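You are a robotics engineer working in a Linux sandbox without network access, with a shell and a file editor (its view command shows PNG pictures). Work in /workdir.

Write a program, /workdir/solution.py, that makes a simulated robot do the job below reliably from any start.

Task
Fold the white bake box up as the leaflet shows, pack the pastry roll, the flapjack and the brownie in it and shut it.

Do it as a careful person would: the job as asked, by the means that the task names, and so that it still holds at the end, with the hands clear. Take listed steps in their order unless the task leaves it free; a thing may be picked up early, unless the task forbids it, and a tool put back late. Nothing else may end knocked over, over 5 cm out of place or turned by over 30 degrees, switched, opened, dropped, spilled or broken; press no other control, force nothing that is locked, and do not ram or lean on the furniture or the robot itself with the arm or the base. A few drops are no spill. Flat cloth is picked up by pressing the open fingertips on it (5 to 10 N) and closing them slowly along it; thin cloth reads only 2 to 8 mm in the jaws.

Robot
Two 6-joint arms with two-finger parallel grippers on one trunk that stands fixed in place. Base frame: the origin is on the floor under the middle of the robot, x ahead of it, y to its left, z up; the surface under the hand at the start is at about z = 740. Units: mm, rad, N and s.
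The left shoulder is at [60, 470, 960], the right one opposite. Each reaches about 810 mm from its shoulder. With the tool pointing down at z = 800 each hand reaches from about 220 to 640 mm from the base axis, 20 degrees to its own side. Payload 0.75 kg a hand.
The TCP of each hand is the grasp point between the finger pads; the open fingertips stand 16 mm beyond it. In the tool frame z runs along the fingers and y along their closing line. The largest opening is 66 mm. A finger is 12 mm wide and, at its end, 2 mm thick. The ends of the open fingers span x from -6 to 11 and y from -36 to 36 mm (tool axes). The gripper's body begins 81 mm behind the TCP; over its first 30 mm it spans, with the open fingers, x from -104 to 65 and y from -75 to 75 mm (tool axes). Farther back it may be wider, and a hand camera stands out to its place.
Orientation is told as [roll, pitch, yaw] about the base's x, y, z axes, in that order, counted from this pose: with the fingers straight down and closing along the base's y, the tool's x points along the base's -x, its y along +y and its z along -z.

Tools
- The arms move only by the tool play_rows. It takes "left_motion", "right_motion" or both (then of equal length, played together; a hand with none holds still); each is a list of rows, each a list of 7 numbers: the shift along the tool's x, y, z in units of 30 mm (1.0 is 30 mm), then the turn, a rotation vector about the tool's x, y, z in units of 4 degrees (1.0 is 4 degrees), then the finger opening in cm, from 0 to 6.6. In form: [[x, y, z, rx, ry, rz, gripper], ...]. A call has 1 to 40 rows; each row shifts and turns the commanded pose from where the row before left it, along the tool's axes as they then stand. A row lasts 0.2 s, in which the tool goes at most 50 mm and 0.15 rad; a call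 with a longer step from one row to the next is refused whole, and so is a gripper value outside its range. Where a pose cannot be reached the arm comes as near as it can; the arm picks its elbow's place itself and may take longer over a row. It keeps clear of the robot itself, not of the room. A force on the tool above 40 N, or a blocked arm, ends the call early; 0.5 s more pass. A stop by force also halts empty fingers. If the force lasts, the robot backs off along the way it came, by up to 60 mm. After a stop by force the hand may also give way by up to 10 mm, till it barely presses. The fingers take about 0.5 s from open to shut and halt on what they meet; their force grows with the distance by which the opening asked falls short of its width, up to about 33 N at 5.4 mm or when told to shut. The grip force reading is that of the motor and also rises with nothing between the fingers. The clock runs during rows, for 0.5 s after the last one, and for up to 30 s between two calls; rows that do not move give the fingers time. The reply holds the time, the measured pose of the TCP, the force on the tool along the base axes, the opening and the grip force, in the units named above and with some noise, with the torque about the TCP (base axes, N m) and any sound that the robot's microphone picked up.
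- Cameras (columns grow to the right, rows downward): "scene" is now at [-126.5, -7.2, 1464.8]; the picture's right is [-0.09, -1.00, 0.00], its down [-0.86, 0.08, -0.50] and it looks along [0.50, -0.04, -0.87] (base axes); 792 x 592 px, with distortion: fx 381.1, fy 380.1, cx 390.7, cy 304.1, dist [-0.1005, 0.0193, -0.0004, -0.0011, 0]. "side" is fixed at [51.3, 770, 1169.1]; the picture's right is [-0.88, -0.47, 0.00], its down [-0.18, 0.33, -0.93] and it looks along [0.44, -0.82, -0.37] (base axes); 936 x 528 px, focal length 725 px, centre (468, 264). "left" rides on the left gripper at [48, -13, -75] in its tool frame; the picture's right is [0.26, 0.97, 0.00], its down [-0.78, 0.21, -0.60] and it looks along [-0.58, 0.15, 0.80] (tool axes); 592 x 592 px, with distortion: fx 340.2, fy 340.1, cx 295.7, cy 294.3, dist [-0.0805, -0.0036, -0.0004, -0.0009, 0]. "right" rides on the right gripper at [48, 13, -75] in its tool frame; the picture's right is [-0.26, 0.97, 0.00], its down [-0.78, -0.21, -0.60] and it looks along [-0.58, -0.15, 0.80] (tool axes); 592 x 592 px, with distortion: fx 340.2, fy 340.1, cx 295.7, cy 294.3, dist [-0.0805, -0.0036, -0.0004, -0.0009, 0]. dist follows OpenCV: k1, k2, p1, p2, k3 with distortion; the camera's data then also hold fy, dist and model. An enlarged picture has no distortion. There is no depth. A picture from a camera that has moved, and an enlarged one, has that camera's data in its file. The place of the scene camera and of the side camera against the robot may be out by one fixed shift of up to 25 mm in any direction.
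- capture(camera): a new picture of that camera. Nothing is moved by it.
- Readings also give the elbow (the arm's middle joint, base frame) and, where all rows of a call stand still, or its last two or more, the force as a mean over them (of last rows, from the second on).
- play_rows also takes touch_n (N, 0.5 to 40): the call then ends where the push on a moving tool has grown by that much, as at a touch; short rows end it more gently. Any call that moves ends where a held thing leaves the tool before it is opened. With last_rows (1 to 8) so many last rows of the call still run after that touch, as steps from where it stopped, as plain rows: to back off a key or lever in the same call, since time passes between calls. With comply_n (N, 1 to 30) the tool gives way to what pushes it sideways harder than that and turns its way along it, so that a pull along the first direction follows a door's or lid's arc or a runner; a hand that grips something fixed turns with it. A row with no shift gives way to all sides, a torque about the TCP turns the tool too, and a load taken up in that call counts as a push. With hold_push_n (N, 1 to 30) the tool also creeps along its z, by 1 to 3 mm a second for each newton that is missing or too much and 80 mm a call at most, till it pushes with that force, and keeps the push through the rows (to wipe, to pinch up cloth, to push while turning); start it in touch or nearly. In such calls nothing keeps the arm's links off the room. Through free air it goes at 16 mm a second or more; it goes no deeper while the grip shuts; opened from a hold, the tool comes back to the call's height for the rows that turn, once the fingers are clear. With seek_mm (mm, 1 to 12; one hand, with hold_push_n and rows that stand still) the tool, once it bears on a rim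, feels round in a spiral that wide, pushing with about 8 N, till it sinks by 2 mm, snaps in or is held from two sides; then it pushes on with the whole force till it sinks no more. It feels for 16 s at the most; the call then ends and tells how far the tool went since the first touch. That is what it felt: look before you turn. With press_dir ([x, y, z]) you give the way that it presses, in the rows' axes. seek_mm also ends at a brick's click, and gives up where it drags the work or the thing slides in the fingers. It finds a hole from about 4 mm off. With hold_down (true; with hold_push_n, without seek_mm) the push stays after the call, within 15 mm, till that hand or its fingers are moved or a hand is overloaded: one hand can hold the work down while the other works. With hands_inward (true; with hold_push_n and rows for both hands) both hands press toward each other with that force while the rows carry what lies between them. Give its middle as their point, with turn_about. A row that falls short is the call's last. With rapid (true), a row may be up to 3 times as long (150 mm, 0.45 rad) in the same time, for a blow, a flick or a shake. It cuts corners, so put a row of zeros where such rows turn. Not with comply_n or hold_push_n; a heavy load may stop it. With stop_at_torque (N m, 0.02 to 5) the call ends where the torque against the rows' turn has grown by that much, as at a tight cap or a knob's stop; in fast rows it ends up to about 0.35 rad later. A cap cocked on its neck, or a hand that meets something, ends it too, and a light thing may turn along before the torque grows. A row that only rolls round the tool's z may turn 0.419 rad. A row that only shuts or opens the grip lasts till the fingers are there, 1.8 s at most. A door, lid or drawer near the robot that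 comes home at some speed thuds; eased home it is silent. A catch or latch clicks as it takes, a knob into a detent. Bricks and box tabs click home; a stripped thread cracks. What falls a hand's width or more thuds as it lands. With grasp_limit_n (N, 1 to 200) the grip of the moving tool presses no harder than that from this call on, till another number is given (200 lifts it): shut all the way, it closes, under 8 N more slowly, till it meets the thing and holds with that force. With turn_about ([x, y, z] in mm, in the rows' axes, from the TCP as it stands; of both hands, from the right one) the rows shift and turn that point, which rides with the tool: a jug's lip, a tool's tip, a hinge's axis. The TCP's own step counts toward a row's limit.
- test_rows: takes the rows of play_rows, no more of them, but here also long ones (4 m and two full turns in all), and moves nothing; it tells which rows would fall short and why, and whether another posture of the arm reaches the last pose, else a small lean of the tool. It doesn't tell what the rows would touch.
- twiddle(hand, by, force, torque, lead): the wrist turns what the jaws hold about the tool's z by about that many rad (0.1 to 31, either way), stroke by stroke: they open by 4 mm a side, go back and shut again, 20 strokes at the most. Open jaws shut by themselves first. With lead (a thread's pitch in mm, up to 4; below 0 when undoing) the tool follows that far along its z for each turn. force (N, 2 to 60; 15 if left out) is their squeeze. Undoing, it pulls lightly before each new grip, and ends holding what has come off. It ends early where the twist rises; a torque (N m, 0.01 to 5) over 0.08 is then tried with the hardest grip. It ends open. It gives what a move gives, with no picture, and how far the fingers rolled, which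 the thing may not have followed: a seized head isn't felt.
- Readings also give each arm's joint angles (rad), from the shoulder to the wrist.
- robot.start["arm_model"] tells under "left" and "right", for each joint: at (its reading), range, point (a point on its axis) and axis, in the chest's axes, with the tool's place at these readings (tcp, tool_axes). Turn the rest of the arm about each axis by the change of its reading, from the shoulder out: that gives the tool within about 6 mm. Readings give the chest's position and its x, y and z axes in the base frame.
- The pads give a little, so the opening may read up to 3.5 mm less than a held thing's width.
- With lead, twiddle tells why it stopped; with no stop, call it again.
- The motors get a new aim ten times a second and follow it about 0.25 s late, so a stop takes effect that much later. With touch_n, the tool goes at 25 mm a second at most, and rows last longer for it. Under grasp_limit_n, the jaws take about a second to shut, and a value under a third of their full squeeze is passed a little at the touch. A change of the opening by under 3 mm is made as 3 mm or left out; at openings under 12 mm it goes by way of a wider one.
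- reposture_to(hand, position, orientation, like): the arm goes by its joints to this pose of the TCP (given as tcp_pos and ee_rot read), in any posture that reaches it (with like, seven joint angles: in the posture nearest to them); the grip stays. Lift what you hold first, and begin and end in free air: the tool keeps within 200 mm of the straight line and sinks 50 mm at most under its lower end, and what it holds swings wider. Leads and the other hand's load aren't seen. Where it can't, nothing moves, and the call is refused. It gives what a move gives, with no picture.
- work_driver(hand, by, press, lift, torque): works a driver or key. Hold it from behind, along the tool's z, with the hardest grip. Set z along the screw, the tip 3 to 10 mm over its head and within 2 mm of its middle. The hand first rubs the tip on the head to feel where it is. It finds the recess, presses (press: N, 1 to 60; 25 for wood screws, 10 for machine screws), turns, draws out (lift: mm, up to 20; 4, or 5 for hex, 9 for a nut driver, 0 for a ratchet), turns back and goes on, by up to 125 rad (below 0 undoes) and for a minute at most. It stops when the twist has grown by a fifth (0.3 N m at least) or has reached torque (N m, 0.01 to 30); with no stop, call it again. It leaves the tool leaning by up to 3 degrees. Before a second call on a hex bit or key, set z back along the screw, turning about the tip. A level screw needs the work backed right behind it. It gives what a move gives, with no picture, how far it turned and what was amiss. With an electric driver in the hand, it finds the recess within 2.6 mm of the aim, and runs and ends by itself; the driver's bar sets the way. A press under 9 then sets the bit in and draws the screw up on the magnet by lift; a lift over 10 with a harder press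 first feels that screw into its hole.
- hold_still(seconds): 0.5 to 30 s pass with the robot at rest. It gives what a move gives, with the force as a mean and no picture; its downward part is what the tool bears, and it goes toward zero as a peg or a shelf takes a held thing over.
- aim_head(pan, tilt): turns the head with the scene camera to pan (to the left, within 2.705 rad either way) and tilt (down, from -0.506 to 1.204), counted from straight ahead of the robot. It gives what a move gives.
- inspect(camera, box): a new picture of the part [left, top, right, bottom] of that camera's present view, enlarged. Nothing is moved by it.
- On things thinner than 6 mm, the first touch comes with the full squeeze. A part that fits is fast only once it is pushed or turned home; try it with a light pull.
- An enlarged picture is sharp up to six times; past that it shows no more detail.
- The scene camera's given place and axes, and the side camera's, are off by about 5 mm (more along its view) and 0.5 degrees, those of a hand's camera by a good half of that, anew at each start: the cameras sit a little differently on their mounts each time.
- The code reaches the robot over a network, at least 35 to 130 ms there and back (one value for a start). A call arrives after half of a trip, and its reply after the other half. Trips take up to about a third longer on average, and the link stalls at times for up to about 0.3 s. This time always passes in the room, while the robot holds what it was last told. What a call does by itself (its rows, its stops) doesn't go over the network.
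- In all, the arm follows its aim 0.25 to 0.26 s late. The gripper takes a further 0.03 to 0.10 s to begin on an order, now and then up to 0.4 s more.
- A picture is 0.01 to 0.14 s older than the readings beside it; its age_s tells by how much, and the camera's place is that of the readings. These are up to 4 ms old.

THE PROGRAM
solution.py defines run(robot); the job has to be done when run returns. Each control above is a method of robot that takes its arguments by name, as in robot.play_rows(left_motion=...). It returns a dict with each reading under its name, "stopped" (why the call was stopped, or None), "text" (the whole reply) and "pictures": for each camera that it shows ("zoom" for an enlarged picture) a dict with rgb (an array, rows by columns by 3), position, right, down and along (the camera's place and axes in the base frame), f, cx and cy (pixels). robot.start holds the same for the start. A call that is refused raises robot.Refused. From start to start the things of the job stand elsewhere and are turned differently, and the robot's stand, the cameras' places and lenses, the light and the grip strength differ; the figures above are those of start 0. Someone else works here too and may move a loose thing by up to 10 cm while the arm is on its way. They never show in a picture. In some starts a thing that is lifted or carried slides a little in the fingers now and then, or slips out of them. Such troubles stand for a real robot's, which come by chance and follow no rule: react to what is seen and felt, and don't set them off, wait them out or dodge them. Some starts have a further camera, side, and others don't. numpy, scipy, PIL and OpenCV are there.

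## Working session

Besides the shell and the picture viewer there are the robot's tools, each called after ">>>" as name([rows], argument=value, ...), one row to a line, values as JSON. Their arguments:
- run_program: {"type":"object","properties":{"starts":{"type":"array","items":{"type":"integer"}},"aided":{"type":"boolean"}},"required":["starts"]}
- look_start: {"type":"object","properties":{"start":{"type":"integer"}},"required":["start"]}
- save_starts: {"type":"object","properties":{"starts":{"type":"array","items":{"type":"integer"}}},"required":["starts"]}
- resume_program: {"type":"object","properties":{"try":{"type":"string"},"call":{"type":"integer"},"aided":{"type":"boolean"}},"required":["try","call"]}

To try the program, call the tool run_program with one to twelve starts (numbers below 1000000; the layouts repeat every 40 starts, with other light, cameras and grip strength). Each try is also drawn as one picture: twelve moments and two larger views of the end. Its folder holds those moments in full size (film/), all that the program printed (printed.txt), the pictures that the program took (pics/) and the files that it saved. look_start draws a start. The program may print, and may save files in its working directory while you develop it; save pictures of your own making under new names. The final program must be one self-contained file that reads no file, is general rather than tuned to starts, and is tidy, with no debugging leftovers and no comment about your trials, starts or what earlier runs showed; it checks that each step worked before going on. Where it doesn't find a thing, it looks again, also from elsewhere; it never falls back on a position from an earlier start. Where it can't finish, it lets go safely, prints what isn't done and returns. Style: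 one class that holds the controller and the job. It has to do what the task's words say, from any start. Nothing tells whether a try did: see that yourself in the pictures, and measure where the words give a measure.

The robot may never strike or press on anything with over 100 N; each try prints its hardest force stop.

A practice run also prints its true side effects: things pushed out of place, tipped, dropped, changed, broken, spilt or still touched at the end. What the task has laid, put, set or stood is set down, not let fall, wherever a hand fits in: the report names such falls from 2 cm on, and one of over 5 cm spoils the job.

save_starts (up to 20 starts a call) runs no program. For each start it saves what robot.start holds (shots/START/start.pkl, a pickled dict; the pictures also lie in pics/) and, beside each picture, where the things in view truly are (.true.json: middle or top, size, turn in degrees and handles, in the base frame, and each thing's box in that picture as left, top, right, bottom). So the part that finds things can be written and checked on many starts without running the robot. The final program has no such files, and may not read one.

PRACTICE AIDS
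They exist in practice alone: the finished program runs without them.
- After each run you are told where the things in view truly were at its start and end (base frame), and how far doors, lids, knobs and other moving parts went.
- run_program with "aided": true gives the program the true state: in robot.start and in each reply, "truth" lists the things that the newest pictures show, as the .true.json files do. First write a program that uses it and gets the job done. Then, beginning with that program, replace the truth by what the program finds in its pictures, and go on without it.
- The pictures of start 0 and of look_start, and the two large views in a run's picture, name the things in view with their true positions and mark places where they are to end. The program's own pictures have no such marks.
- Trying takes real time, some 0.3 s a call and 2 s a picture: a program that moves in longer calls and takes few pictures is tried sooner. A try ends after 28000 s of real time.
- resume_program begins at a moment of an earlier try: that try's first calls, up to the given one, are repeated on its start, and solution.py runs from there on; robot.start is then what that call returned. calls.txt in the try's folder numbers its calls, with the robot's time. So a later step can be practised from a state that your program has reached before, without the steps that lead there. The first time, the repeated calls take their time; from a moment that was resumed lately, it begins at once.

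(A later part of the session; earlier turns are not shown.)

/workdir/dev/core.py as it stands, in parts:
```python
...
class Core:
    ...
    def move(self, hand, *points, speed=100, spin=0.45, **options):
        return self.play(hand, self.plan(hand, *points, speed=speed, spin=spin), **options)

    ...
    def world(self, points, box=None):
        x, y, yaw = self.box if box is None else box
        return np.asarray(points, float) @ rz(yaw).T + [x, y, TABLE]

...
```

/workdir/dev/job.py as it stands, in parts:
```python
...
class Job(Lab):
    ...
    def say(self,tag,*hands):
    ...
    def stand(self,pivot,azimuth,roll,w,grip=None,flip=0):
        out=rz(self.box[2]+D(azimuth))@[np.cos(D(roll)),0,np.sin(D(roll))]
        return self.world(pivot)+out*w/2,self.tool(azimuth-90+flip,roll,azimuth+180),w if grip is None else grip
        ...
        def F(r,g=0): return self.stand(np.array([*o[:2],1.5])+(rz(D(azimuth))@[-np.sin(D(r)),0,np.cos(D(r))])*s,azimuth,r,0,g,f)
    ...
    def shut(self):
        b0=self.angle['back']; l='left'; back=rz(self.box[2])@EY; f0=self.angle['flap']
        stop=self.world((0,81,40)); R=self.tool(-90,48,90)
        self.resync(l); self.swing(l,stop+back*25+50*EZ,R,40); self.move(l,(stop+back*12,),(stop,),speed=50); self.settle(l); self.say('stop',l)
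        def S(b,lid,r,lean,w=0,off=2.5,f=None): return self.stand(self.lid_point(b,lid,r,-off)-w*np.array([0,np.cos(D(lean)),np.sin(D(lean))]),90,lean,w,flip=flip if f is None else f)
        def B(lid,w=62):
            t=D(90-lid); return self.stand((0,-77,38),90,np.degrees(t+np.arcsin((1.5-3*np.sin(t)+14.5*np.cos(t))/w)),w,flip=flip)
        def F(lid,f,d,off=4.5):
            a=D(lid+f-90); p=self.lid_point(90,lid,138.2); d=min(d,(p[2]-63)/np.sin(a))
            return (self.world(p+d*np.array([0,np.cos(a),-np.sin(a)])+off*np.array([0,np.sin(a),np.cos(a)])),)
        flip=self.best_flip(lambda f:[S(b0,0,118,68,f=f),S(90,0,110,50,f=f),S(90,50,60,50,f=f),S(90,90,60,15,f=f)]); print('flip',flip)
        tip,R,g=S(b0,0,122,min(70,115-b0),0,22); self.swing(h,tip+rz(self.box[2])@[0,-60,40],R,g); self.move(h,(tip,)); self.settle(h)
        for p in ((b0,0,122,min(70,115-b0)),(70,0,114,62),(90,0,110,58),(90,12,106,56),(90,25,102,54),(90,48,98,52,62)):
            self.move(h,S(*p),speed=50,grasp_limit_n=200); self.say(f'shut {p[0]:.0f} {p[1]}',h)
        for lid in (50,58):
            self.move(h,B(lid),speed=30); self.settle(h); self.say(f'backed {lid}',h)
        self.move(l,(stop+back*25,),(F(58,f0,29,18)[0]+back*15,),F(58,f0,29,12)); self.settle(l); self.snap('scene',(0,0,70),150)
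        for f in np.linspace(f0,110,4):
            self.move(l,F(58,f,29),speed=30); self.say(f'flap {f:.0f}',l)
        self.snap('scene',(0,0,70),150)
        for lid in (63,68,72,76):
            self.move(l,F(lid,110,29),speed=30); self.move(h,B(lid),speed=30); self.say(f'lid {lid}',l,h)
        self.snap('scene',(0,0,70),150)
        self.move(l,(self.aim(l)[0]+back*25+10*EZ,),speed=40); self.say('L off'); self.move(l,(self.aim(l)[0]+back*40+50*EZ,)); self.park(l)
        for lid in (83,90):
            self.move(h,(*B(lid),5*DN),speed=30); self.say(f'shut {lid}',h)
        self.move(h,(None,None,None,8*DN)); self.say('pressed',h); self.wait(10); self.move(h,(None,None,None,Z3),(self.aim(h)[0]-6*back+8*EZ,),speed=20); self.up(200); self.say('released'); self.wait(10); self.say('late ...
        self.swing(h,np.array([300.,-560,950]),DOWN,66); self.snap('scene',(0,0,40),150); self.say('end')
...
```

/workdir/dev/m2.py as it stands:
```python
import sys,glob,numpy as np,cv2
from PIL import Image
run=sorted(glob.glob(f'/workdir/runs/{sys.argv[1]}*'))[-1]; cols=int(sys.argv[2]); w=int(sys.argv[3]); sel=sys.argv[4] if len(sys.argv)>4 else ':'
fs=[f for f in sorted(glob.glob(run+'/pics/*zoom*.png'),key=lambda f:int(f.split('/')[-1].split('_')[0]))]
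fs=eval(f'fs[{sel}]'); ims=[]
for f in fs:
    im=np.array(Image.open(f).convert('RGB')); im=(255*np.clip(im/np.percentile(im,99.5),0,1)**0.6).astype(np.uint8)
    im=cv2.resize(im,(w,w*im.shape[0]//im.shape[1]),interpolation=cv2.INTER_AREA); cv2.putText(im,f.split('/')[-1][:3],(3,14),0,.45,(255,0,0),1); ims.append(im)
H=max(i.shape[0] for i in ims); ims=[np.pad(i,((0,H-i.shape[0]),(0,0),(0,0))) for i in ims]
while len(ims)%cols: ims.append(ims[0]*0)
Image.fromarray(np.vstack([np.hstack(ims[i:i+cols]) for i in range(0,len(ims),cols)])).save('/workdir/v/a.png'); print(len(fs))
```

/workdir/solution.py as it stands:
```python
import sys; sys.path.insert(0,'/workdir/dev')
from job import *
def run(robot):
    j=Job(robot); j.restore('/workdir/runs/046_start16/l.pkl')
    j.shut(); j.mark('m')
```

>>> resume_program(try="046_start16", call=913, aided=true)

```text
start 16: the program ran to its end; ended at 2191 s after 61 calls; force stops 1, the hardest at 46 N; side effects: none; picture: runs/047_start16/film.png
truly, at the start (base frame, mm): white bake box middle [400.0, -53.0, 741.0], turned -178.0 degrees; pastry roll middle [580.0, 286.0, 758.0], turned -76.0 degrees; white bake box inside top [400.0, -55.0, 743.0], turned -178.0 degrees; flapjack middle [506.0, 273.0, 755.0], turned -85.0 degrees; brownie middle [429.0, 260.0, 756.0], turned -72.0 degrees; white bake box right side middle [283.0, -56.0, 741.0], turned to 0.0 degrees (shut 90.0, open 0.0); white bake box back wall middle [403.0, -153.0, 741.0], turned to -0.0 degrees (shut 90.0, open 0.0); white bake box right back ear middle [286.0, -156.0, 741.0], turned to 0.0 degrees (shut 90.0, open 0.0); white bake box front wall middle [397.0, 47.0, 741.0], turned to -0.0 degrees (shut 90.0, open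 0.0); white bake box right front ear middle [280.0, 43.0, 741.0], turned to -0.0 degrees (shut 90.0, open 0.0); white bake box wall top middle [396.0, 75.0, 741.0], turned to -0.0 degrees (shut 90.0, open 0.0); white bake box left side middle [517.0, -50.0, 741.0], turned to 0.0 degrees (shut 90.0, open 0.0); white bake box inner wall middle [396.0, 104.0, 741.0], turned to -0.0 degrees (shut 90.0, open 0.0); baking sheet middle [506.0, 273.0, 744.0], turned -80.0 degrees; white bake box left back ear middle [520.0, -149.0, 741.0], turned to 0.0 degrees (shut 90.0, open 0.0); white bake box lid middle [405.0, -247.0, 741.0], turned to 0.0 degrees (shut 90.0, open 0.0)
truly, at the end (base frame, mm): white bake box middle [362.0, -123.0, 741.0], turned -161.0 degrees; pastry roll middle [362.0, -130.0, 757.0], turned -71.0 degrees; white bake box inside top [362.0, -125.0, 743.0], turned -161.0 degrees; flapjack middle [310.0, -149.0, 754.0], turned -67.0 degrees; brownie middle [415.0, -115.0, 755.0], turned -78.0 degrees; orange t-shirt middle [534.0, 604.0, 775.0], its own corners (two of the hem, then the upper outer ends) [[594.0, 628.0, 741.0], [543.0, 581.0, 741.0], [428.0, 615.0, 741.0], [510.0, 643.0, 741.0]], the middle of its top edge [518.0, 625.0, 817.0], 17% lying open; lens cloth middle [487.0, -726.0, 756.0], its own corners [[459.0, -652.0, 741.0], [467.0, -733.0, 741.0], [551.0, -842.0, 741.0], [429.0, -752.0, 741.0]], 24% lying open; baking sheet middle [506.0, 273.0, 744.0], turned -80.0 degrees; white bake box right lid wing middle [302.0, -216.0, 846.0], turned to 89.4 degrees (shut 90.0, open 0.0); white bake box lid middle [391.0, -205.0, 848.0], turned to 53.8 degrees (shut 90.0, open 0.0); white bake box lid flap middle [379.0, -173.0, 930.0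], turned to 26.4 degrees (shut 90.0, open 0.0); white bake box right back ear middle [326.0, -212.0, 767.0], turned to 89.1 degrees (shut 90.0, open 0.0); white bake box back wall middle [392.0, -208.0, 762.0], turned to 52.2 degrees (shut 90.0, open 0.0)
truly, parts that move: white bake box right side turns from 90 (shut) to 0 (open) degrees: 0 at the start, 0 to 89.8 on the way, 89.7 at the end; white bake box back wall turns from 90 (shut) to 0 (open) degrees: -0 at the start, -0.1 to 90.5 on the way, 52.2 at the end; white bake box right back ear turns from 90 (shut) to 0 (open) degrees: 0 at the start, 0 to 90.2 on the way, 89.1 at the end; white bake box front wall turns from 90 (shut) to 0 (open) degrees: -0 at the start, -0 to 89.5 on the way, 89.5 at the end; white bake box right front ear turns from 90 (shut) to 0 (open) degrees: -0 at the start, -0 to 89.6 on the way, 89.6 at the end; white bake box wall top turns from 90 (shut) to 0 (open) degrees: -0 at the start, -0 to 93.7 on the way, 93 at the end; white bake box left side turns from 90 (shut) to 0 (open) degrees: 0 at the start, 0 to 89.8 on the way, 89.8 at the end; white bake box inner wall turns from 90 (shut) to 0 (open) degrees: -0 at the start, -0 to 86.2 on the way, 86.2 at the end
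ut the tool's z of: [3.665, -2.269]
[927] shut 31 0: box 361,-133,19 t0 err -1,-0,0.5 LW85 RW90 | tip [   1. -223.   89.] e [ 1. -0. -1.] w0 g22
[928] shut 70 0: box 361,-133,19 t0 err -1,-0,0.5 ba66(31) li5(0) | tip [   1. -135.  157.] e [ 1. -2.  1.] w0 g22
[929] shut 90 0: box 361,-133,19 t0 err -1,-0,0.5 ba84(31) | tip [  2. -79. 164.] e [ 2. -3.  2.] w0 g23
[930] shut 90 12: box 361,-133,19 t0 err -1,-0,0.5 ba90(31) li9(0) | tip [  2. -56. 159.] e [ 2. -2.  3.] w0 g23
[931] shut 90 25: box 359,-128,19 t0 err 1,-5,0.5 li20(0) | tip [  2. -35. 147.] e [ 2. -2.  1.] w0 g23
[932] shut 90 48: box 359,-128,19 t0 err 1,-5,0.4 li53(0) LW88 | tip [  2. -21. 100.] e [2. 1. 5.] w62 g0
[936] backed 50: box 361,-128,19 t0 err -1,-5,0.4 ba81(31) li60(0) | tip [  6. -53.  80.] e [ 6.  4. 18.] w58 g0
[940] backed 58: box 361,-127,19 t0 err -1,-6,0.2 ba79(31) li57(0) | tip [  9. -55.  75.] e [ 9. -1. 16.] w60 g0
  <945> 4.90 times; it has an f, cx and cy of its own
[946] flap 62: box 361,-125,19 t0 err -1,-8,0.2 RFE90 | tip [ -0.  71. 114.] e [-0.  1. -1.] w41 g0
[947] flap 78: box 361,-125,19 t0 err -1,-8,0.2  | tip [ -0.  67. 109.] e [-0.  1.  1.] w41 g0
[948] flap 94: box 361,-125,19 t0 err -1,-8,0.2  | tip [ -0.  61. 102.] e [-0.  0. -0.] w41 g0
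[949] flap 110: box 361,-125,19 t0 err -1,-9,0.2  | tip [ 0. 54. 97.] e [ 0.  1. -1.] w41 g0
[952] lid 63: box 361,-124,19 t0 err -1,-9,0.2 ba81(31) li60(0) | tip [-0. 58. 83.] e [-0.  1. -4.] w41 g0 | tip [  8. -53.  69.] e [ 8.  0. 12.] w63 g3
[954] lid 68: box 361,-124,19 t0 err -1,-9,0.2 ba83(31) li62(0) | tip [-0. 62. 68.] e [-0.  2. -7.] w41 g0 | tip [  8. -52.  67.] e [ 8. -0. 12.] w63 g2
[956] lid 72: box 361,-124,19 t0 err -1,-9,0.2 li65(0) | tip [-0. 65. 58.] e [-0.  4. -9.] w41 g0 | tip [  7. -51.  66.] e [ 7. -0. 11.] w63 g1
[958] lid 76: box 361,-124,19 t0 err -1,-9,0.4  | tip [ 1. 66. 54.] e [ 1.  4. -9.] w41 g0 | tip [  7. -51.  66.] e [ 7. -1. 13.] w63 g1
[960] L off: box 362,-123,19 t0 err -2,-11,0.4 ba86(31) fl50(62)
[964] shut 83: box 361,-123,19 t0 err -1,-10,0.4 ba89(31) li76(0) | tip [  3. -46.  55.] e [3. 2. 5.] w63 g1
[965] shut 90: box 361,-123,19 t0 err -1,-10,0.4 li86(0) | tip [  1. -46.  47.] e [1. 1. 1.] w63 g1
[966] pressed: box 361,-123,19 t0 err -1,-10,0.4  | tip [  2. -46.  47.] e [2. 1. 1.] w63 g1
[969] released: box 362,-123,19 t0 err -2,-10,0.4 ba53(31) li54(0) fl26(62) LW85
[970] later: box 362,-123,19 t0 err -2,-10,0.4 
[973] end: box 362,-123,19 t0 err -2,-10,0.6 
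saved m at call 974
```

```bash
cd /workdir; python - <<'E'
s=open('dev/job.py').read()
s=s.replace("stop=self.world((0,81,40))","stop=self.world((0,77,40))")
s=s.replace("(90,25,102,54),(90,48,98,52,62)):","(90,25,102,54),(90,48,90,45),(90,48,50,36),(90,48,50,36,62)):")
s=s.replace("return self.stand((0,-77,38),90,np.degrees(t+np.arcsin((1.5-3*np.sin(t)","return self.stand((0,-75.5,38),90,np.degrees(t+np.arcsin((1.5-1.5*np.sin(t)")
open('dev/job.py','w').write(s)
E
```

```text
(no output)
```

>>> resume_program(try="046_start16", call=913, aided=true)

```text
start 16: the program ran to its end; ended at 2189 s after 61 calls; force stops 0; side effects: none; picture: runs/048_start16/film.png
truly, at the start (base frame, mm): white bake box middle [400.0, -53.0, 741.0], turned -178.0 degrees; pastry roll middle [580.0, 286.0, 758.0], turned -76.0 degrees; white bake box inside top [400.0, -55.0, 743.0], turned -178.0 degrees; flapjack middle [506.0, 273.0, 755.0], turned -85.0 degrees; brownie middle [429.0, 260.0, 756.0], turned -72.0 degrees; white bake box right side middle [283.0, -56.0, 741.0], turned to 0.0 degrees (shut 90.0, open 0.0); white bake box back wall middle [403.0, -153.0, 741.0], turned to -0.0 degrees (shut 90.0, open 0.0); white bake box right back ear middle [286.0, -156.0, 741.0], turned to 0.0 degrees (shut 90.0, open 0.0); white bake box front wall middle [397.0, 47.0, 741.0], turned to -0.0 degrees (shut 90.0, open 0.0); white bake box right front ear middle [280.0, 43.0, 741.0], turned to -0.0 degrees (shut 90.0, open 0.0); white bake box wall top middle [396.0, 75.0, 741.0], turned to -0.0 degrees (shut 90.0, open 0.0); white bake box left side middle [517.0, -50.0, 741.0], turned to 0.0 degrees (shut 90.0, open 0.0); white bake box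 inner wall middle [396.0, 104.0, 741.0], turned to -0.0 degrees (shut 90.0, open 0.0); baking sheet middle [506.0, 273.0, 744.0], turned -80.0 degrees; white bake box left back ear middle [520.0, -149.0, 741.0], turned to 0.0 degrees (shut 90.0, open 0.0); white bake box lid middle [405.0, -247.0, 741.0], turned to 0.0 degrees (shut 90.0, open 0.0)
truly, at the end (base frame, mm): white bake box middle [361.0, -130.0, 741.0], turned -160.0 degrees; pastry roll middle [362.0, -138.0, 757.0], turned -70.0 degrees; white bake box inside top [362.0, -132.0, 743.0], turned -160.0 degrees; flapjack middle [310.0, -157.0, 754.0], turned -66.0 degrees; brownie middle [415.0, -122.0, 755.0], turned -77.0 degrees; orange t-shirt middle [534.0, 604.0, 775.0], its own corners (two of the hem, then the upper outer ends) [[594.0, 628.0, 741.0], [543.0, 581.0, 741.0], [428.0, 615.0, 741.0], [510.0, 643.0, 741.0]], the middle of its top edge [518.0, 625.0, 817.0], 17% lying open; lens cloth middle [487.0, -726.0, 756.0], its own corners [[459.0, -652.0, 741.0], [467.0, -733.0, 741.0], [551.0, -842.0, 741.0], [429.0, -752.0, 741.0]], 24% lying open; baking sheet middle [506.0, 273.0, 744.0], turned -80.0 degrees; white bake box right lid wing middle [303.0, -224.0, 846.0], turned to 89.9 degrees (shut 90.0, open 0.0); white bake box lid middle [391.0, -212.0, 848.0], turned to 53.4 degrees (shut 90.0, open 0.0); white bake box lid flap middle [380.0, -183.0, 931.0], turned to 23.7 degrees (shut 90.0, open 0.0); white bake box right back ear middle [326.0, -219.0, 767.0], turned to 89.1 degrees (shut 90.0, open 0.0); white bake box back wall middle [392.0, -215.0, 762.0], turned to 51.8 degrees (shut 90.0, open 0.0); white bake box left lid wing middle [468.0, -163.0, 846.0], turned to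 85.2 degrees (shut 90.0, open 0.0); white bake box right side middle [275.0, -162.0, 767.0], turned to 89.5 degrees (shut 90.0, open 0.0)
truly, parts that move: white bake box right side turns from 90 (shut) to 0 (open) degrees: 0 at the start, 0 to 89.6 on the way, 89.5 at the end; white bake box back wall turns from 90 (shut) to 0 (open) degrees: -0 at the start, -0 to 90.5 on the way, 51.8 at the end; white bake box right back ear turns from 90 (shut) to 0 (open) degrees: 0 at the start, 0 to 90.1 on the way, 89.1 at the end; white bake box front wall turns from 90 (shut) to 0 (open) degrees: -0 at the start, -0 to 89.5 on the way, 89.4 at the end; white bake box right front ear turns from 90 (shut) to 0 (open) degrees: -0 at the start, -0 to 89.6 on the way, 89.6 at the end; white bake box wall top turns from 90 (shut) to 0 (open) degrees: -0 at the start, -0 to 93.5 on the way, 91.6 at the end; white bake box left side turns from 90 (shut) to 0 (open) degrees: 0 at the start, 0 to 89.6 on the way, 89.5 at the end; white bake box inner wall turns from 90 (shut) to 0 (open) degrees: -0 at the start, -0 to 87.6 on the way, 87.6 at the end
5(0) | tip [   1. -136.  156.] e [ 1. -3.  0.] w0 g23
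[927] shut 90 0: box 362,-136,20 t0 err -2,3,-0.3 ba85(31) | tip [  2. -78. 164.] e [ 2. -2.  1.] w0 g23
[928] shut 90 12: box 362,-136,20 t0 err -2,3,-0.3 ba90(31) li11(0) | tip [  2. -56. 158.] e [ 2. -2.  2.] w0 g23
[929] shut 90 25: box 362,-136,20 t0 err -2,2,-0.2 li24(0) | tip [  3. -35. 148.] e [ 3. -2.  2.] w0 g23
[930] shut 90 48: box 362,-136,20 t0 err -2,3,-0.3 li46(0) | tip [  1.  -9. 118.] e [1. 0. 3.] w0 g22
[931] shut 90 48: box 362,-136,20 t0 err -2,2,-0.3  | tip [  2. -37.  92.] e [2. 1. 4.] w0 g23
[932] shut 90 48: box 361,-136,20 t0 err -1,2,-0.3 to92 in88 | tip [  2. -63.  72.] e [2. 0. 2.] w63 g0
[936] backed 50: box 361,-135,20 t0 err -1,2,-0.3 li49(0) LW87 | tip [  1. -57.  62.] e [ 1. -1. -0.] w63 g2
[940] backed 58: box 361,-135,20 t0 err -1,2,-0.3 li59(0) | tip [ -2. -54.  57.] e [-2. -1. -2.] w63 g2
  <945> 4.90 times; it has an f, cx and cy of its own
[946] flap 62: box 361,-134,20 t0 err -1,1,-0.3  | tip [  1.  71. 114.] e [ 1.  0. -0.] w41 g0
[947] flap 78: box 361,-134,20 t0 err -1,1,-0.3 fl66(62) RFE90 | tip [  2.  67. 108.] e [2. 1. 0.] w41 g0
[948] flap 94: box 361,-134,20 t0 err -1,1,-0.3 fl80(62) | tip [  2.  62. 104.] e [2. 1. 1.] w41 g0
[949] flap 110: box 361,-134,20 t0 err -1,1,-0.3 fl101(62) | tip [ 2. 57. 99.] e [2. 3. 0.] w41 g0
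[952] lid 63: box 361,-134,20 t0 err -1,0,-0.3 li63(0) fl105(62) | tip [ 1. 58. 86.] e [ 1.  1. -1.] w41 g0 | tip [  0. -53.  57.] e [ 0. -1. -1.] w62 g0
[954] lid 68: box 361,-134,20 t0 err -1,0,-0.3 li65(0) fl108(62) | tip [ 1. 60. 75.] e [ 1.  0. -1.] w41 g0 | tip [  0. -52.  57.] e [ 0. -2.  1.] w62 g0
[956] lid 72: box 361,-134,20 t0 err -1,1,-0.3 li68(0) | tip [ 1. 62. 64.] e [ 1.  1. -2.] w41 g0 | tip [ -0. -50.  57.] e [-0. -1.  2.] w62 g0
[958] lid 76: box 361,-134,20 t0 err -1,1,-0.3 li72(0) | tip [ 1. 63. 62.] e [ 1.  1. -1.] w41 g0 | tip [ -1. -49.  55.] e [-1. -0.  2.] w62 g0
[960] L off: box 361,-133,20 t0 err -1,-1,-0.5 fl96(62)
[964] shut 83: box 361,-131,20 t0 err -1,-3,-0.5 li78(0) fl63 | tip [ -1. -45.  53.] e [-1.  1.  3.] w62 g1
[965] shut 90: box 361,-131,20 t0 err -1,-3,-0.5 li87(0) | tip [ -1. -45.  47.] e [-1.  0.  1.] w62 g0
[966] pressed: box 361,-131,20 t0 err -1,-3,-0.5  | tip [ -0. -45.  47.] e [-0.  0.  1.] w63 g1
[969] released: box 361,-130,20 t0 err -1,-3,-0.6 ba53(31) li54(0) fl24(62) LW85
[970] later: box 361,-130,20 t0 err -1,-3,-0.6 
[973] end: box 361,-130,20 t0 err -1,-3,-0.6 
saved m at call 974
```

```bash
cd /workdir; python - <<'E'
s=open('dev/job.py').read()
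s=s.replace("""        for lid in (63,68,72,76):
            self.move(l,F(lid,110,29),speed=30); self.move(h,B(lid),speed=30); self.say(f'lid {lid}',l,h)
""","""        for lid,f,r in ((63,110,64),(68,110,70),(72,110,76),(76,110,81),(80,100,86)):
            self.move(l,F(lid,f,29),speed=30); self.move(h,B(r),speed=30); self.say(f'lid {lid}',l,h)
""").replace("for lid in (83,90):","for lid in (90,):")
open('dev/job.py','w').write(s)
E
```

```text
(no output)
```

>>> resume_program(try="046_start16", call=913, aided=true)

```text
start 16: the program ran to its end; ended at 2187 s after 58 calls; force stops 0; side effects: none; picture: runs/049_start16/film.png
truly, at the start (base frame, mm): white bake box middle [400.0, -53.0, 741.0], turned -178.0 degrees; pastry roll middle [580.0, 286.0, 758.0], turned -76.0 degrees; white bake box inside top [400.0, -55.0, 743.0], turned -178.0 degrees; flapjack middle [506.0, 273.0, 755.0], turned -85.0 degrees; brownie middle [429.0, 260.0, 756.0], turned -72.0 degrees; white bake box right side middle [283.0, -56.0, 741.0], turned to 0.0 degrees (shut 90.0, open 0.0); white bake box back wall middle [403.0, -153.0, 741.0], turned to -0.0 degrees (shut 90.0, open 0.0); white bake box right back ear middle [286.0, -156.0, 741.0], turned to 0.0 degrees (shut 90.0, open 0.0); white bake box front wall middle [397.0, 47.0, 741.0], turned to -0.0 degrees (shut 90.0, open 0.0); white bake box right front ear middle [280.0, 43.0, 741.0], turned to -0.0 degrees (shut 90.0, open 0.0); white bake box wall top middle [396.0, 75.0, 741.0], turned to -0.0 degrees (shut 90.0, open 0.0); white bake box left side middle [517.0, -50.0, 741.0], turned to 0.0 degrees (shut 90.0, open 0.0); white bake box inner wall middle [396.0, 104.0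, 741.0], turned to -0.0 degrees (shut 90.0, open 0.0); baking sheet middle [506.0, 273.0, 744.0], turned -80.0 degrees; white bake box left back ear middle [520.0, -149.0, 741.0], turned to 0.0 degrees (shut 90.0, open 0.0); white bake box lid middle [405.0, -247.0, 741.0], turned to 0.0 degrees (shut 90.0, open 0.0)
truly, at the end (base frame, mm): white bake box middle [357.0, -131.0, 741.0], turned -159.0 degrees; pastry roll middle [358.0, -139.0, 757.0], turned -70.0 degrees; white bake box inside top [357.0, -133.0, 743.0], turned -159.0 degrees; flapjack middle [306.0, -159.0, 754.0], turned -66.0 degrees; brownie middle [410.0, -123.0, 755.0], turned -76.0 degrees; orange t-shirt middle [534.0, 604.0, 775.0], its own corners (two of the hem, then the upper outer ends) [[594.0, 628.0, 741.0], [543.0, 581.0, 741.0], [428.0, 615.0, 741.0], [510.0, 643.0, 741.0]], the middle of its top edge [518.0, 625.0, 817.0], 17% lying open; lens cloth middle [487.0, -726.0, 756.0], its own corners [[459.0, -652.0, 741.0], [467.0, -733.0, 741.0], [551.0, -842.0, 741.0], [429.0, -752.0, 741.0]], 24% lying open; baking sheet middle [506.0, 273.0, 744.0], turned -80.0 degrees; white bake box right back ear middle [323.0, -220.0, 767.0], turned to 89.5 degrees (shut 90.0, open 0.0); white bake box back wall middle [383.0, -201.0, 767.0], turned to 87.7 degrees (shut 90.0, open 0.0); white bake box right lid wing middle [277.0, -167.0, 770.0], turned to 89.4 degrees (shut 90.0, open 0.0); white bake box right side middle [271.0, -164.0, 767.0], turned to 89.7 degrees (shut 90.0, open 0.0)
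truly, parts that move: white bake box right side turns from 90 (shut) to 0 (open) degrees: 0 at the start, 0 to 89.7 on the way, 89.7 at the end; white bake box back wall turns from 90 (shut) to 0 (open) degrees: -0 at the start, -0 to 90.5 on the way, 87.7 at the end; white bake box right back ear turns from 90 (shut) to 0 (open) degrees: 0 at the start, 0 to 90.1 on the way, 89.5 at the end; white bake box front wall turns from 90 (shut) to 0 (open) degrees: -0 at the start, -0 to 89.5 on the way, 89.4 at the end; white bake box right front ear turns from 90 (shut) to 0 (open) degrees: -0 at the start, -0 to 89.6 on the way, 89.6 at the end; white bake box wall top turns from 90 (shut) to 0 (open) degrees: -0 at the start, -0 to 93.5 on the way, 91.6 at the end; white bake box left side turns from 90 (shut) to 0 (open) degrees: 0 at the start, 0 to 89.7 on the way, 89.7 at the end; white bake box inner wall turns from 90 (shut) to 0 (open) degrees: -0 at the start, -0 to 87.6 on the way, 87.6 at the end
.  155.] e [ 1. -1. -1.] w0 g23
[925] shut 90 0: box 361,-136,20 t0 err -1,2,-0.3 ba85(31) | tip [  1. -78. 163.] e [ 1. -2.  0.] w0 g23
[926] shut 90 12: box 361,-136,20 t0 err -1,2,-0.3 ba90(31) li11(0) | tip [  1. -56. 158.] e [ 1. -2.  1.] w0 g23
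[927] shut 90 25: box 361,-136,20 t0 err -1,2,-0.3 li24(0) | tip [  1. -35. 145.] e [ 1. -2. -1.] w0 g22
[928] shut 90 48: box 362,-136,20 t0 err -2,3,-0.3 li46(0) | tip [  1.  -9. 116.] e [ 1. -0.  2.] w0 g23
[929] shut 90 48: box 362,-136,20 t0 err -2,2,-0.3  | tip [  2. -39.  90.] e [ 2. -0.  3.] w0 g23
[930] shut 90 48: box 362,-136,20 t0 err -2,2,-0.3 to92 in87(90) | tip [  2. -63.  72.] e [2. 0. 2.] w63 g1
[934] backed 50: box 361,-135,20 t0 err -1,2,-0.4  | tip [  1. -57.  63.] e [ 1. -1.  1.] w63 g1
[936] backed 58: box 361,-135,20 t0 err -1,2,-0.3 li57(0) LW88 | tip [  1. -54.  59.] e [ 1. -1. -0.] w63 g2
  <941> 4.90 times; it has an f, cx and cy of its own
[942] flap 62: box 360,-134,20 t0 err -0,0,-0.2  | tip [  1.  69. 115.] e [ 1. -1.  0.] w41 g0
[943] flap 78: box 360,-134,20 t0 err -0,0,-0.3 fl68(62) RFE90 | tip [  1.  67. 110.] e [1. 1. 2.] w41 g0
[944] flap 94: box 360,-134,20 t0 err -0,0,-0.3 fl83(62) | tip [  1.  61. 104.] e [1. 1. 2.] w41 g0
[945] flap 110: box 360,-134,20 t0 err -0,0,-0.3 fl106(62) | tip [ 1. 55. 97.] e [ 1.  1. -1.] w41 g0
[948] lid 63: box 360,-134,20 t0 err -0,0,-0.3 li61(0) | tip [ 0. 58. 86.] e [ 0.  1. -1.] w41 g0 | tip [  1. -52.  59.] e [ 1. -1.  1.] w62 g0
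[950] lid 68: box 360,-134,20 t0 err -0,0,-0.3 li67(0) | tip [ 1. 61. 75.] e [ 1.  1. -1.] w41 g0 | tip [  2. -50.  57.] e [2. 0. 2.] w62 g0
[952] lid 72: box 360,-134,20 t0 err -0,0,-0.1 li72(0) fl108(62) | tip [ 2. 62. 65.] e [ 2.  1. -1.] w41 g0 | tip [  2. -49.  55.] e [ 2. -1.  2.] w62 g0
[954] lid 76: box 360,-134,20 t0 err -0,0,-0.1 li77(0) fl105(62) | tip [ 3. 64. 59.] e [ 3.  1. -3.] w41 g0 | tip [  2. -48.  54.] e [ 2. -1.  3.] w62 g0
[956] lid 80: box 360,-134,20 t0 err -0,0,-0.1 ba89(31) li82(0) fl95(62) | tip [ 3. 66. 65.] e [ 3. -0.  2.] w41 g0 | tip [  3. -47.  52.] e [ 3. -1.  4.] w62 g0
[958] L off: box 359,-132,20 t0 err 1,-1,-0.3 
[962] shut 90: box 357,-131,21 t0 err 3,-2,-1.3 li95(0) fl85(62) | tip [ -2. -45.  42.] e [-2.  0. -4.] w63 g0
[963] pressed: box 357,-131,21 t0 err 3,-2,-1.3  | tip [ -2. -45.  42.] e [-2.  0. -4.] w63 g1
[966] released: box 357,-131,21 t0 err 3,-2,-1.4 
[967] later: box 357,-131,21 t0 err 3,-2,-1.4 
[970] end: box 357,-131,21 t0 err 3,-2,-1.4 
saved m at call 971
```

```bash
cd /workdir; python dev/m2.py 049 2 700 -4:
```

```text
4
```

View /workdir/v/a.png

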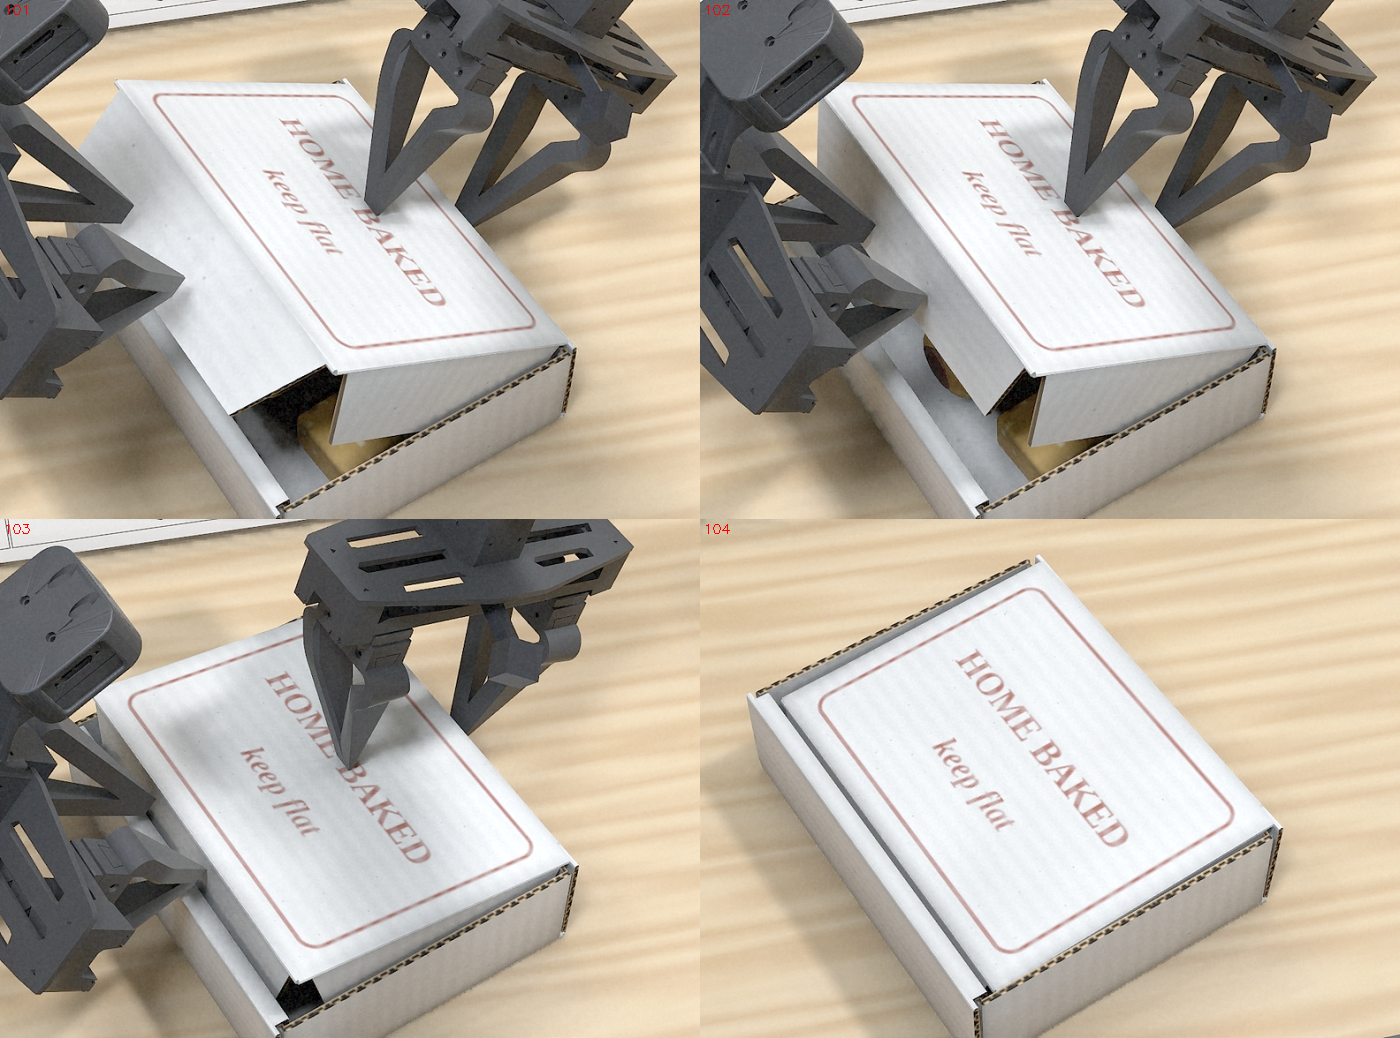

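```bash
cd /workdir; ls runs | tr '\n' ' '; echo; tail -n 22 runs/014_start16/printed.txt | cut -c1-220; ls runs/014_start16; grep -l drag runs/*/printed.txt; cat dev/an11.py | head -20
```

```text
003_start0 004_start0 005_start0 006_start16 007_start16 008_start16 009_start16 010_start16 011_start16 012_start16 013_start16 014_start16 015_start16 016_start16 017_start16 018_start16 019_start16 020_start16 021_start16 022_start16 023_start16 024_start16 025_start16 026_start16 027_start16 028_start16 029_start16 030_start16 031_start16 032_start16 033_start16 034_start16 035_start16 036_start16 037_start16 038_start16 039_start16 040_start16 041_start16 042_start16 043_start16 044_start16 045_start16 046_start16 047_start16 048_start16 049_start16 
[204] (30, -8): box [399, -169, 742] -179 t0 R20
[205] (29, -13): box [399, -170, 742] -179 t0 R20
[208] done: box [402, -164, 742] -179 t0 R20
[216] ear -1 1: box [402, -164, 742] -179 t0 R20 | r tip [-75.3 120.9   5.8] e [ 1.   0.2 -1.2] w66 g0
[217] (0, 44): box [399, -164, 742] -179 t0 R20
[218] (12, 34): box [398, -164, 742] -179 t0 R20
[219] (22, 22): box [399, -164, 742] -179 t0 R20
[220] (29, 10): box [400, -163, 742] -179 t0 R20
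[221] (31, 0): box [401, -161, 741] -179 t0 R20
[222] (30, -8): box [401, -161, 742] -178 t0 R20
[223] (29, -13): box [401, -161, 742] -178 t0 R20
[227] done: box [402, -159, 742] -179 t0 R20
[235] ear 1 1: box [402, -159, 742] -179 t0 R20 | r tip [ 77.2 120.5   5.4] e [ 0.9 -0.2 -1.6] w66 g0
[236] (0, 44): box [403, -159, 742] -180 t0 R20
[237] (12, 34): box [401, -161, 742] -180 t0 R20
[238] (22, 22): box [401, -160, 742] -180 t0 R20
[239] (29, 10): box [401, -160, 742] -180 t0 R20
[240] (31, 0): box [401, -159, 742] -180 t0 R20
[241] (30, -8): box [399, -158, 742] -180 t0 R20
[242] (29, -13): box [399, -157, 742] -180 t0 R20
[246] done: box [404, -156, 742] -179 t0 R20
saved ears at call 251
calls.txt
drag.pkl
ears.pkl
film
film.png
log.pkl
pics
printed.txt
sides.pkl
solution.py
runs/014_start16/printed.txt
import sys; sys.path.insert(0,'/workdir/dev')
import io,contextlib
with contextlib.redirect_stdout(io.StringIO()):
    from lay import *
import numpy as np
def rect(c,yaw,a,b):
    R=np.array([[np.cos(yaw),-np.sin(yaw)],[np.sin(yaw),np.cos(yaw)]]); P=[]
    for u in np.linspace(-1,1,41): P+=[(u*a,b),(u*a,-b),(a,u*b),(-a,u*b)]
    return np.array(P)/2@R.T+c[:2]
for s in range(40):
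    T=truth(s); out=f'{s:2d}'
    b=T['white bake box']; out+=f" box {b['centre'][:2]} {b['yaw']:.0f}"
    if 'baking sheet' in T:
        t=T['baking sheet']; P=rect(np.array(t['centre']),np.radians(t['yaw']),*t['size'][:2]); m=np.abs(P[:,0]-385)<105
        out+=f" tray {t['centre'][:2]} {t['yaw']:.0f} ymin {P[:,1].min():.0f} in lane {P[m,1].min() if m.any() else 999:.0f}"
    for n in ('pastry roll','flapjack','brownie'):
        t=T[n]; out+=f" {n[:2]} {int(t['centre'][0])},{int(t['centre'][1])},{t['yaw']:.0f}"
    print(out)
```

```bash
cd /workdir; python dev/lay.py
```

```text
(no output)
```

View /workdir/v/a.png

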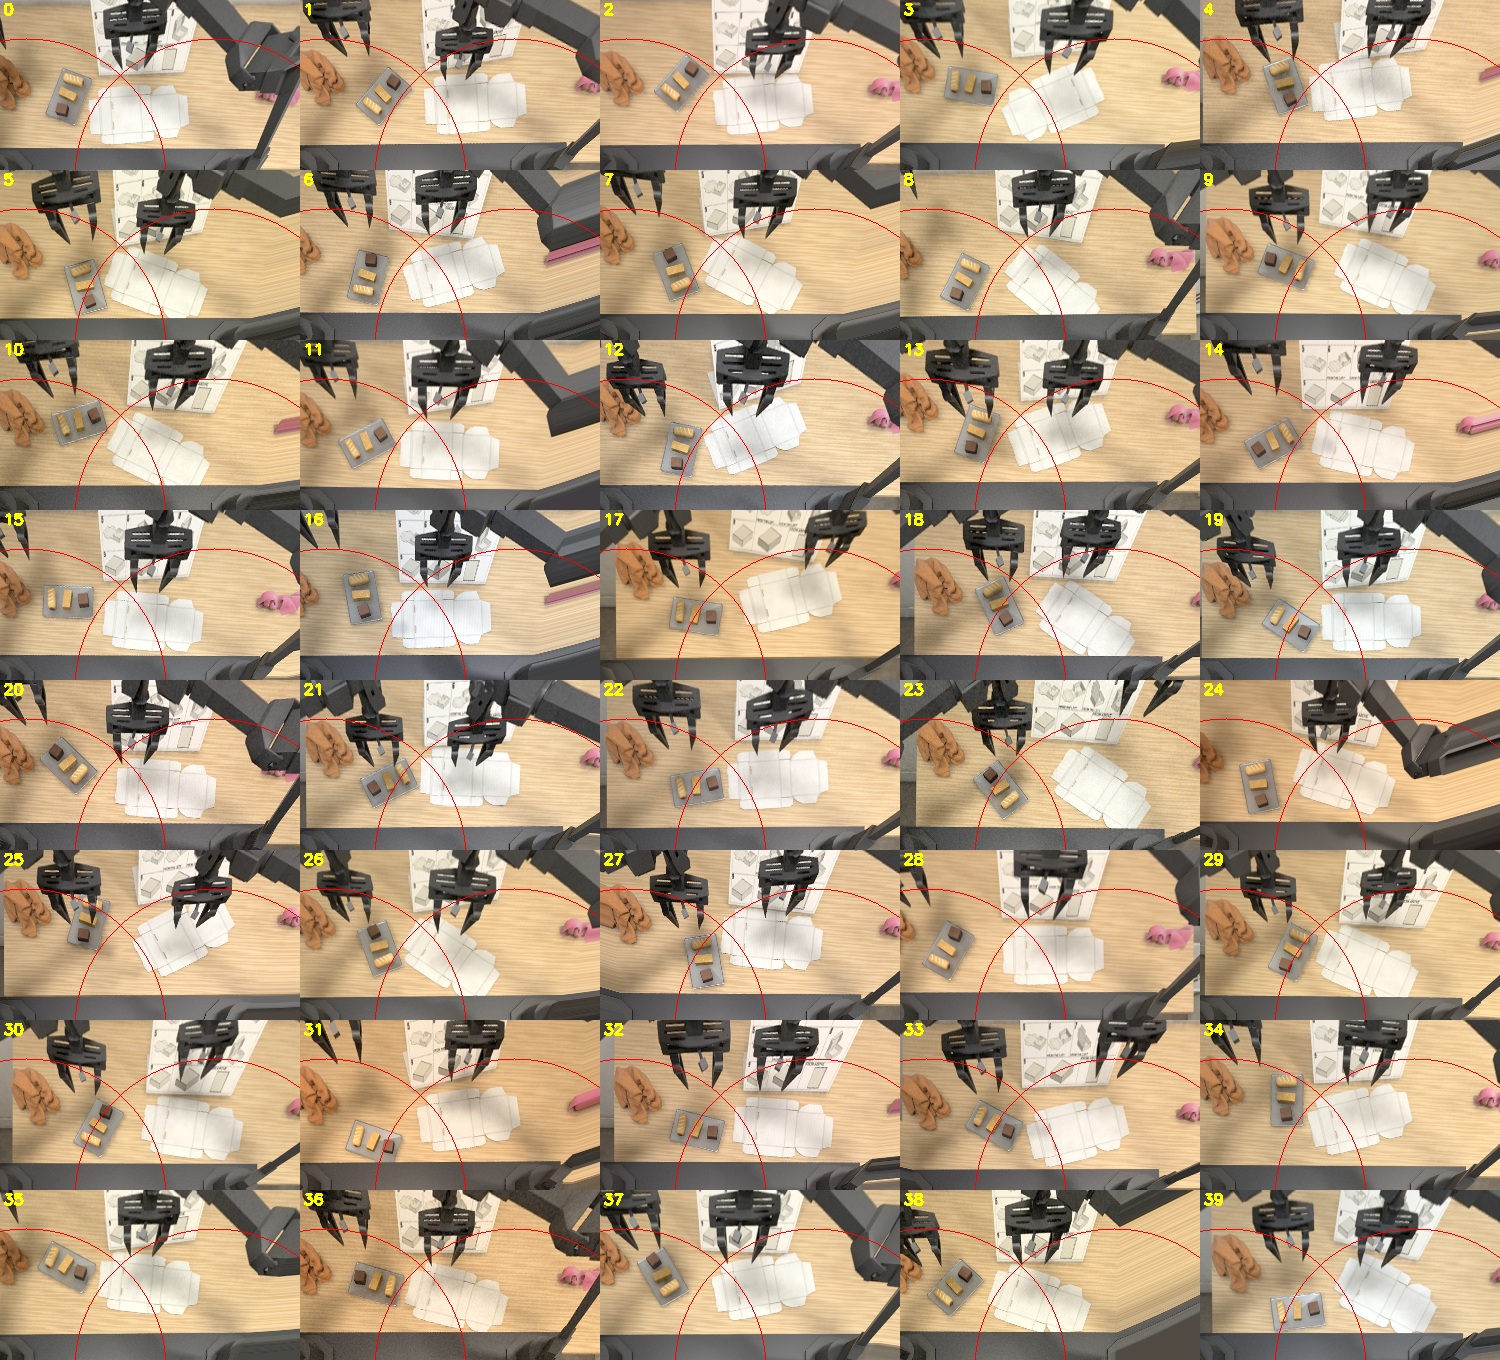

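```bash
cd /workdir; head -n 8 runs/014_start16/printed.txt | cut -c1-200; grep -n -i -A9 "def drag" runs/01[34]_start16/solution.py dev/fold.py | cut -c1-260 | head -30; python dev/an11.py | cut -c1-140
```

```text
[114] dragged: box [396, -171, 741] -179 t0  | r tip [ -11.7 -188.    59.8] e [ 0.7 -2.3 -0.2] w66 g0
saved drag at call 118
[127] R down: box [396, -171, 741] -179 t0  | r tip [-115.3   -0.6    0.7] e [-0.8 -0.6 -1.1] w66 g0
[128] sq: box [395, -171, 741] -178 t0  | r tip [-112.3   -1.2    0.9] e [-0.5 -1.2 -1.1] w58 g8
[129] roll: box [394, -170, 741] -178 t0 R7 | r tip [-98.   -1.3  16. ] e [ 0.6 -1.3 -7.5] w15 g0
[133] back: box [403, -171, 741] -179 t0 R7 | r tip [-115.7   -1.1    1.1] e [-1.2 -1.1 -0.8] w66 g0
[134] sq2: box [403, -171, 741] -178 t0 R7 | r tip [-107.9   -1.8    0.9] e [-1.2 -1.8 -1.2] w51 g4
[135] roll10: box [404, -170, 741] -179 t0 R20 | r tip [-105.9   -0.     6.4] e [-1.4 -0.  -0.7] w49 g6
dev/fold.py:79:    def drag(self,target):
dev/fold.py-80-        self.land((self.world([0,0,3]),self.tool(0),66),4); d=np.array([*(np.array(target)-self.box[:2]),0])
dev/fold.py-81-        self.move(h,(self.aim(h)[0]+d,),(None,None,None,Z3),speed=80); self.up(800); self.say('dragged',h)
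 0 box [388.0, -37.0] -176 tray [474.0, 248.0] -110 ymin 130 in lane 158 pa 545,222,-106 fl 474,248,-115 br 401,275,-102
 1 box [410.0, -187.0] -177 tray [451.0, 197.0] 48 ymin 54 in lane 58 pa 395,247,52 fl 451,197,43 br 509,145,56
 2 box [417.0, -145.0] -175 pa 467,250,52 fl 523,200,43 br 581,147,56
 3 box [444.0, -196.0] 24 tray [496.0, 262.0] -10 ymin 125 in lane 137 pa 509,335,-6 fl 496,262,-15 br 483,185,-2
 4 box [480.0, -137.0] -173 tray [500.0, 169.0] -72 ymin 54 in lane 54 pa 571,193,-68 fl 500,169,-77 br 426,145,-64
 5 box [401.0, -108.0] 160 tray [369.0, 180.0] -75 ymin 70 in lane 74 pa 441,200,-71 fl 369,180,-80 br 294,160,-67
 6 box [416.0, -116.0] -164 tray [396.0, 252.0] 76 ymin 144 in lane 147 pa 324,270,80 fl 396,252,71 br 472,234,84
 7 box [437.0, -79.0] 153 tray [422.0, 235.0] 110 ymin 117 in lane 117 pa 352,209,114 fl 422,235,105 br 495,262,118
 8 box [390.0, -115.0] 140 tray [392.0, 274.0] -117 ymin 146 in lane 146 pa 459,240,-113 fl 392,274,-122 br 323,310,-109
 9 box [421.0, -256.0] 157 tray [448.0, 180.0] 160 ymin 35 in lane 35 pa 423,109,164 fl 448,180,155 br 475,253,168
10 box [397.0, -114.0] 154 tray [524.0, 218.0] 17 ymin 75 in lane 75 pa 502,290,21 fl 524,218,12 br 547,144,25
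11 box [404.0, -85.0] 178 tray [433.0, 260.0] 28 ymin 112 in lane 112 pa 397,326,32 fl 433,260,23 br 470,192,36
12 box [448.0, -120.0] -158 tray [396.0, 188.0] -102 ymin 84 in lane 86 pa 469,172,-98 fl 396,188,-107 br 320,205,-94
13 box [437.0, -146.0] -161 pa 523,175,-105 fl 453,200,-114 br 379,226,-101
14 box [412.0, -156.0] 167 pa 448,158,-147 fl 412,224,-156 br 374,292,-143
15 box [395.0, -103.0] 175 tray [487.0, 256.0] -2 ymin 128 in lane 131 pa 490,331,2 fl 487,256,-7 br 484,178,6
16 box [400.0, -53.0] -178 tray [506.0, 273.0] -80 ymin 173 in lane 173 pa 580,286,-76 fl 506,273,-85 br 429,260,-72
17 box [505.0, -278.0] -167 tray [426.0, 130.0] -9 ymin -6 in lane -6 pa 438,204,-5 fl 426,130,-14 br 413,53,-1
18 box [405.0, -265.0] 146 tray [458.0, 109.0] -65 ymin -16 in lane -16 pa 526,140,-61 fl 458,109,-70 br 387,76,-57
19 box [395.0, -194.0] -179 tray [376.0, 139.0] -33 ymin -9 in lane -9 pa 417,202,-29 fl 376,139,-38 br 333,74,-25
20 box [393.0, -145.0] 176 tray [501.0, 270.0] 136 ymin 125 in lane 125 pa 448,216,140 fl 501,270,131 br 555,326,144
21 box [461.0, -171.0] 177 tray [433.0, 167.0] -155 ymin 20 in lane 20 pa 465,99,-151 fl 433,167,-160 br 400,237,-147
22 box [452.0, -207.0] -177 tray [414.0, 129.0] 9 ymin -7 in lane -7 pa 402,203,13 fl 414,129,4 br 426,52,17
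23 box [437.0, -331.0] 146 tray [400.0, 111.0] 128 ymin -29 in lane -29 pa 341,65,132 fl 400,111,123 br 461,159,136
24 box [451.0, -47.0] 163 tray [394.0, 313.0] -79 ymin 211 in lane 211 pa 467,327,-75 fl 394,313,-84 br 317,298,-71
25 box [492.0, -261.0] -153 pa 656,132,-103 fl 584,154,-112 br 509,176,-99
26 box [441.0, -85.0] 145 tray [459.0, 218.0] 109 ymin 102 in lane 102 pa 388,193,113 fl 459,218,104 br 532,243,117
27 box [490.0, -186.0] 175 tray [377.0, 80.0] -80 ymin -20 in lane -18 pa 451,93,-76 fl 377,80,-85 br 300,67,-72
28 box [402.0, -119.0] -179 tray [424.0, 329.0] 60 ymin 197 in lane 200 pa 359,366,64 fl 424,329,55 br 492,290,68
29 box [396.0, -161.0] 157 tray [430.0, 145.0] -116 ymin 18 in lane 29 pa 497,113,-112 fl 430,145,-121 br 360,179,-108
30 box [401.0, -303.0] 172 tray [396.0, 99.0] 62 ymin -30 in lane -30 pa 330,134,66 fl 396,99,57 br 465,62,70
31 box [430.0, -189.0] -172 tray [320.0, 212.0] -19 ymin 68 in lane 68 pa 344,283,-15 fl 320,212,-24 br 294,139,-11
32 box [396.0, -249.0] 175 tray [377.0, 115.0] -14 ymin -26 in lane -26 pa 395,188,-10 fl 377,115,-19 br 358,39,-6
33 box [392.0, -229.0] -167 tray [433.0, 122.0] -28 ymin -26 in lane -26 pa 468,188,-24 fl 433,122,-33 br 396,53,-20
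34 box [436.0, -118.0] -166 tray [535.0, 177.0] -90 ymin 97 in lane 97 pa 610,177,-86 fl 535,177,-95 br 457,177,-82
35 box [464.0, -83.0] 173 tray [542.0, 254.0] -29 ymin 106 in lane 141 pa 578,320,-25 fl 542,254,-34 br 504,186,-21
36 box [405.0, -119.0] 165 tray [460.0, 217.0] 163 ymin 74 in lane 78 pa 439,145,167 fl 460,217,158 br 483,291,171
37 box [444.0, -159.0] -170 tray [497.0, 272.0] 120 ymin 140 in lane 140 pa 432,235,124 fl 497,272,115 br 565,311,128
38 box [389.0, -33.0] 162 tray [436.0, 322.0] 47 ymin 178 in lane 178 pa 381,373,51 fl 436,322,42 br 493,269,55
39 box [423.0, -261.0] 153 tray [318.0, 114.0] 7 ymin -20 in lane -16 pa 309,189,11 fl 318,114,2 br 327,37,15
```

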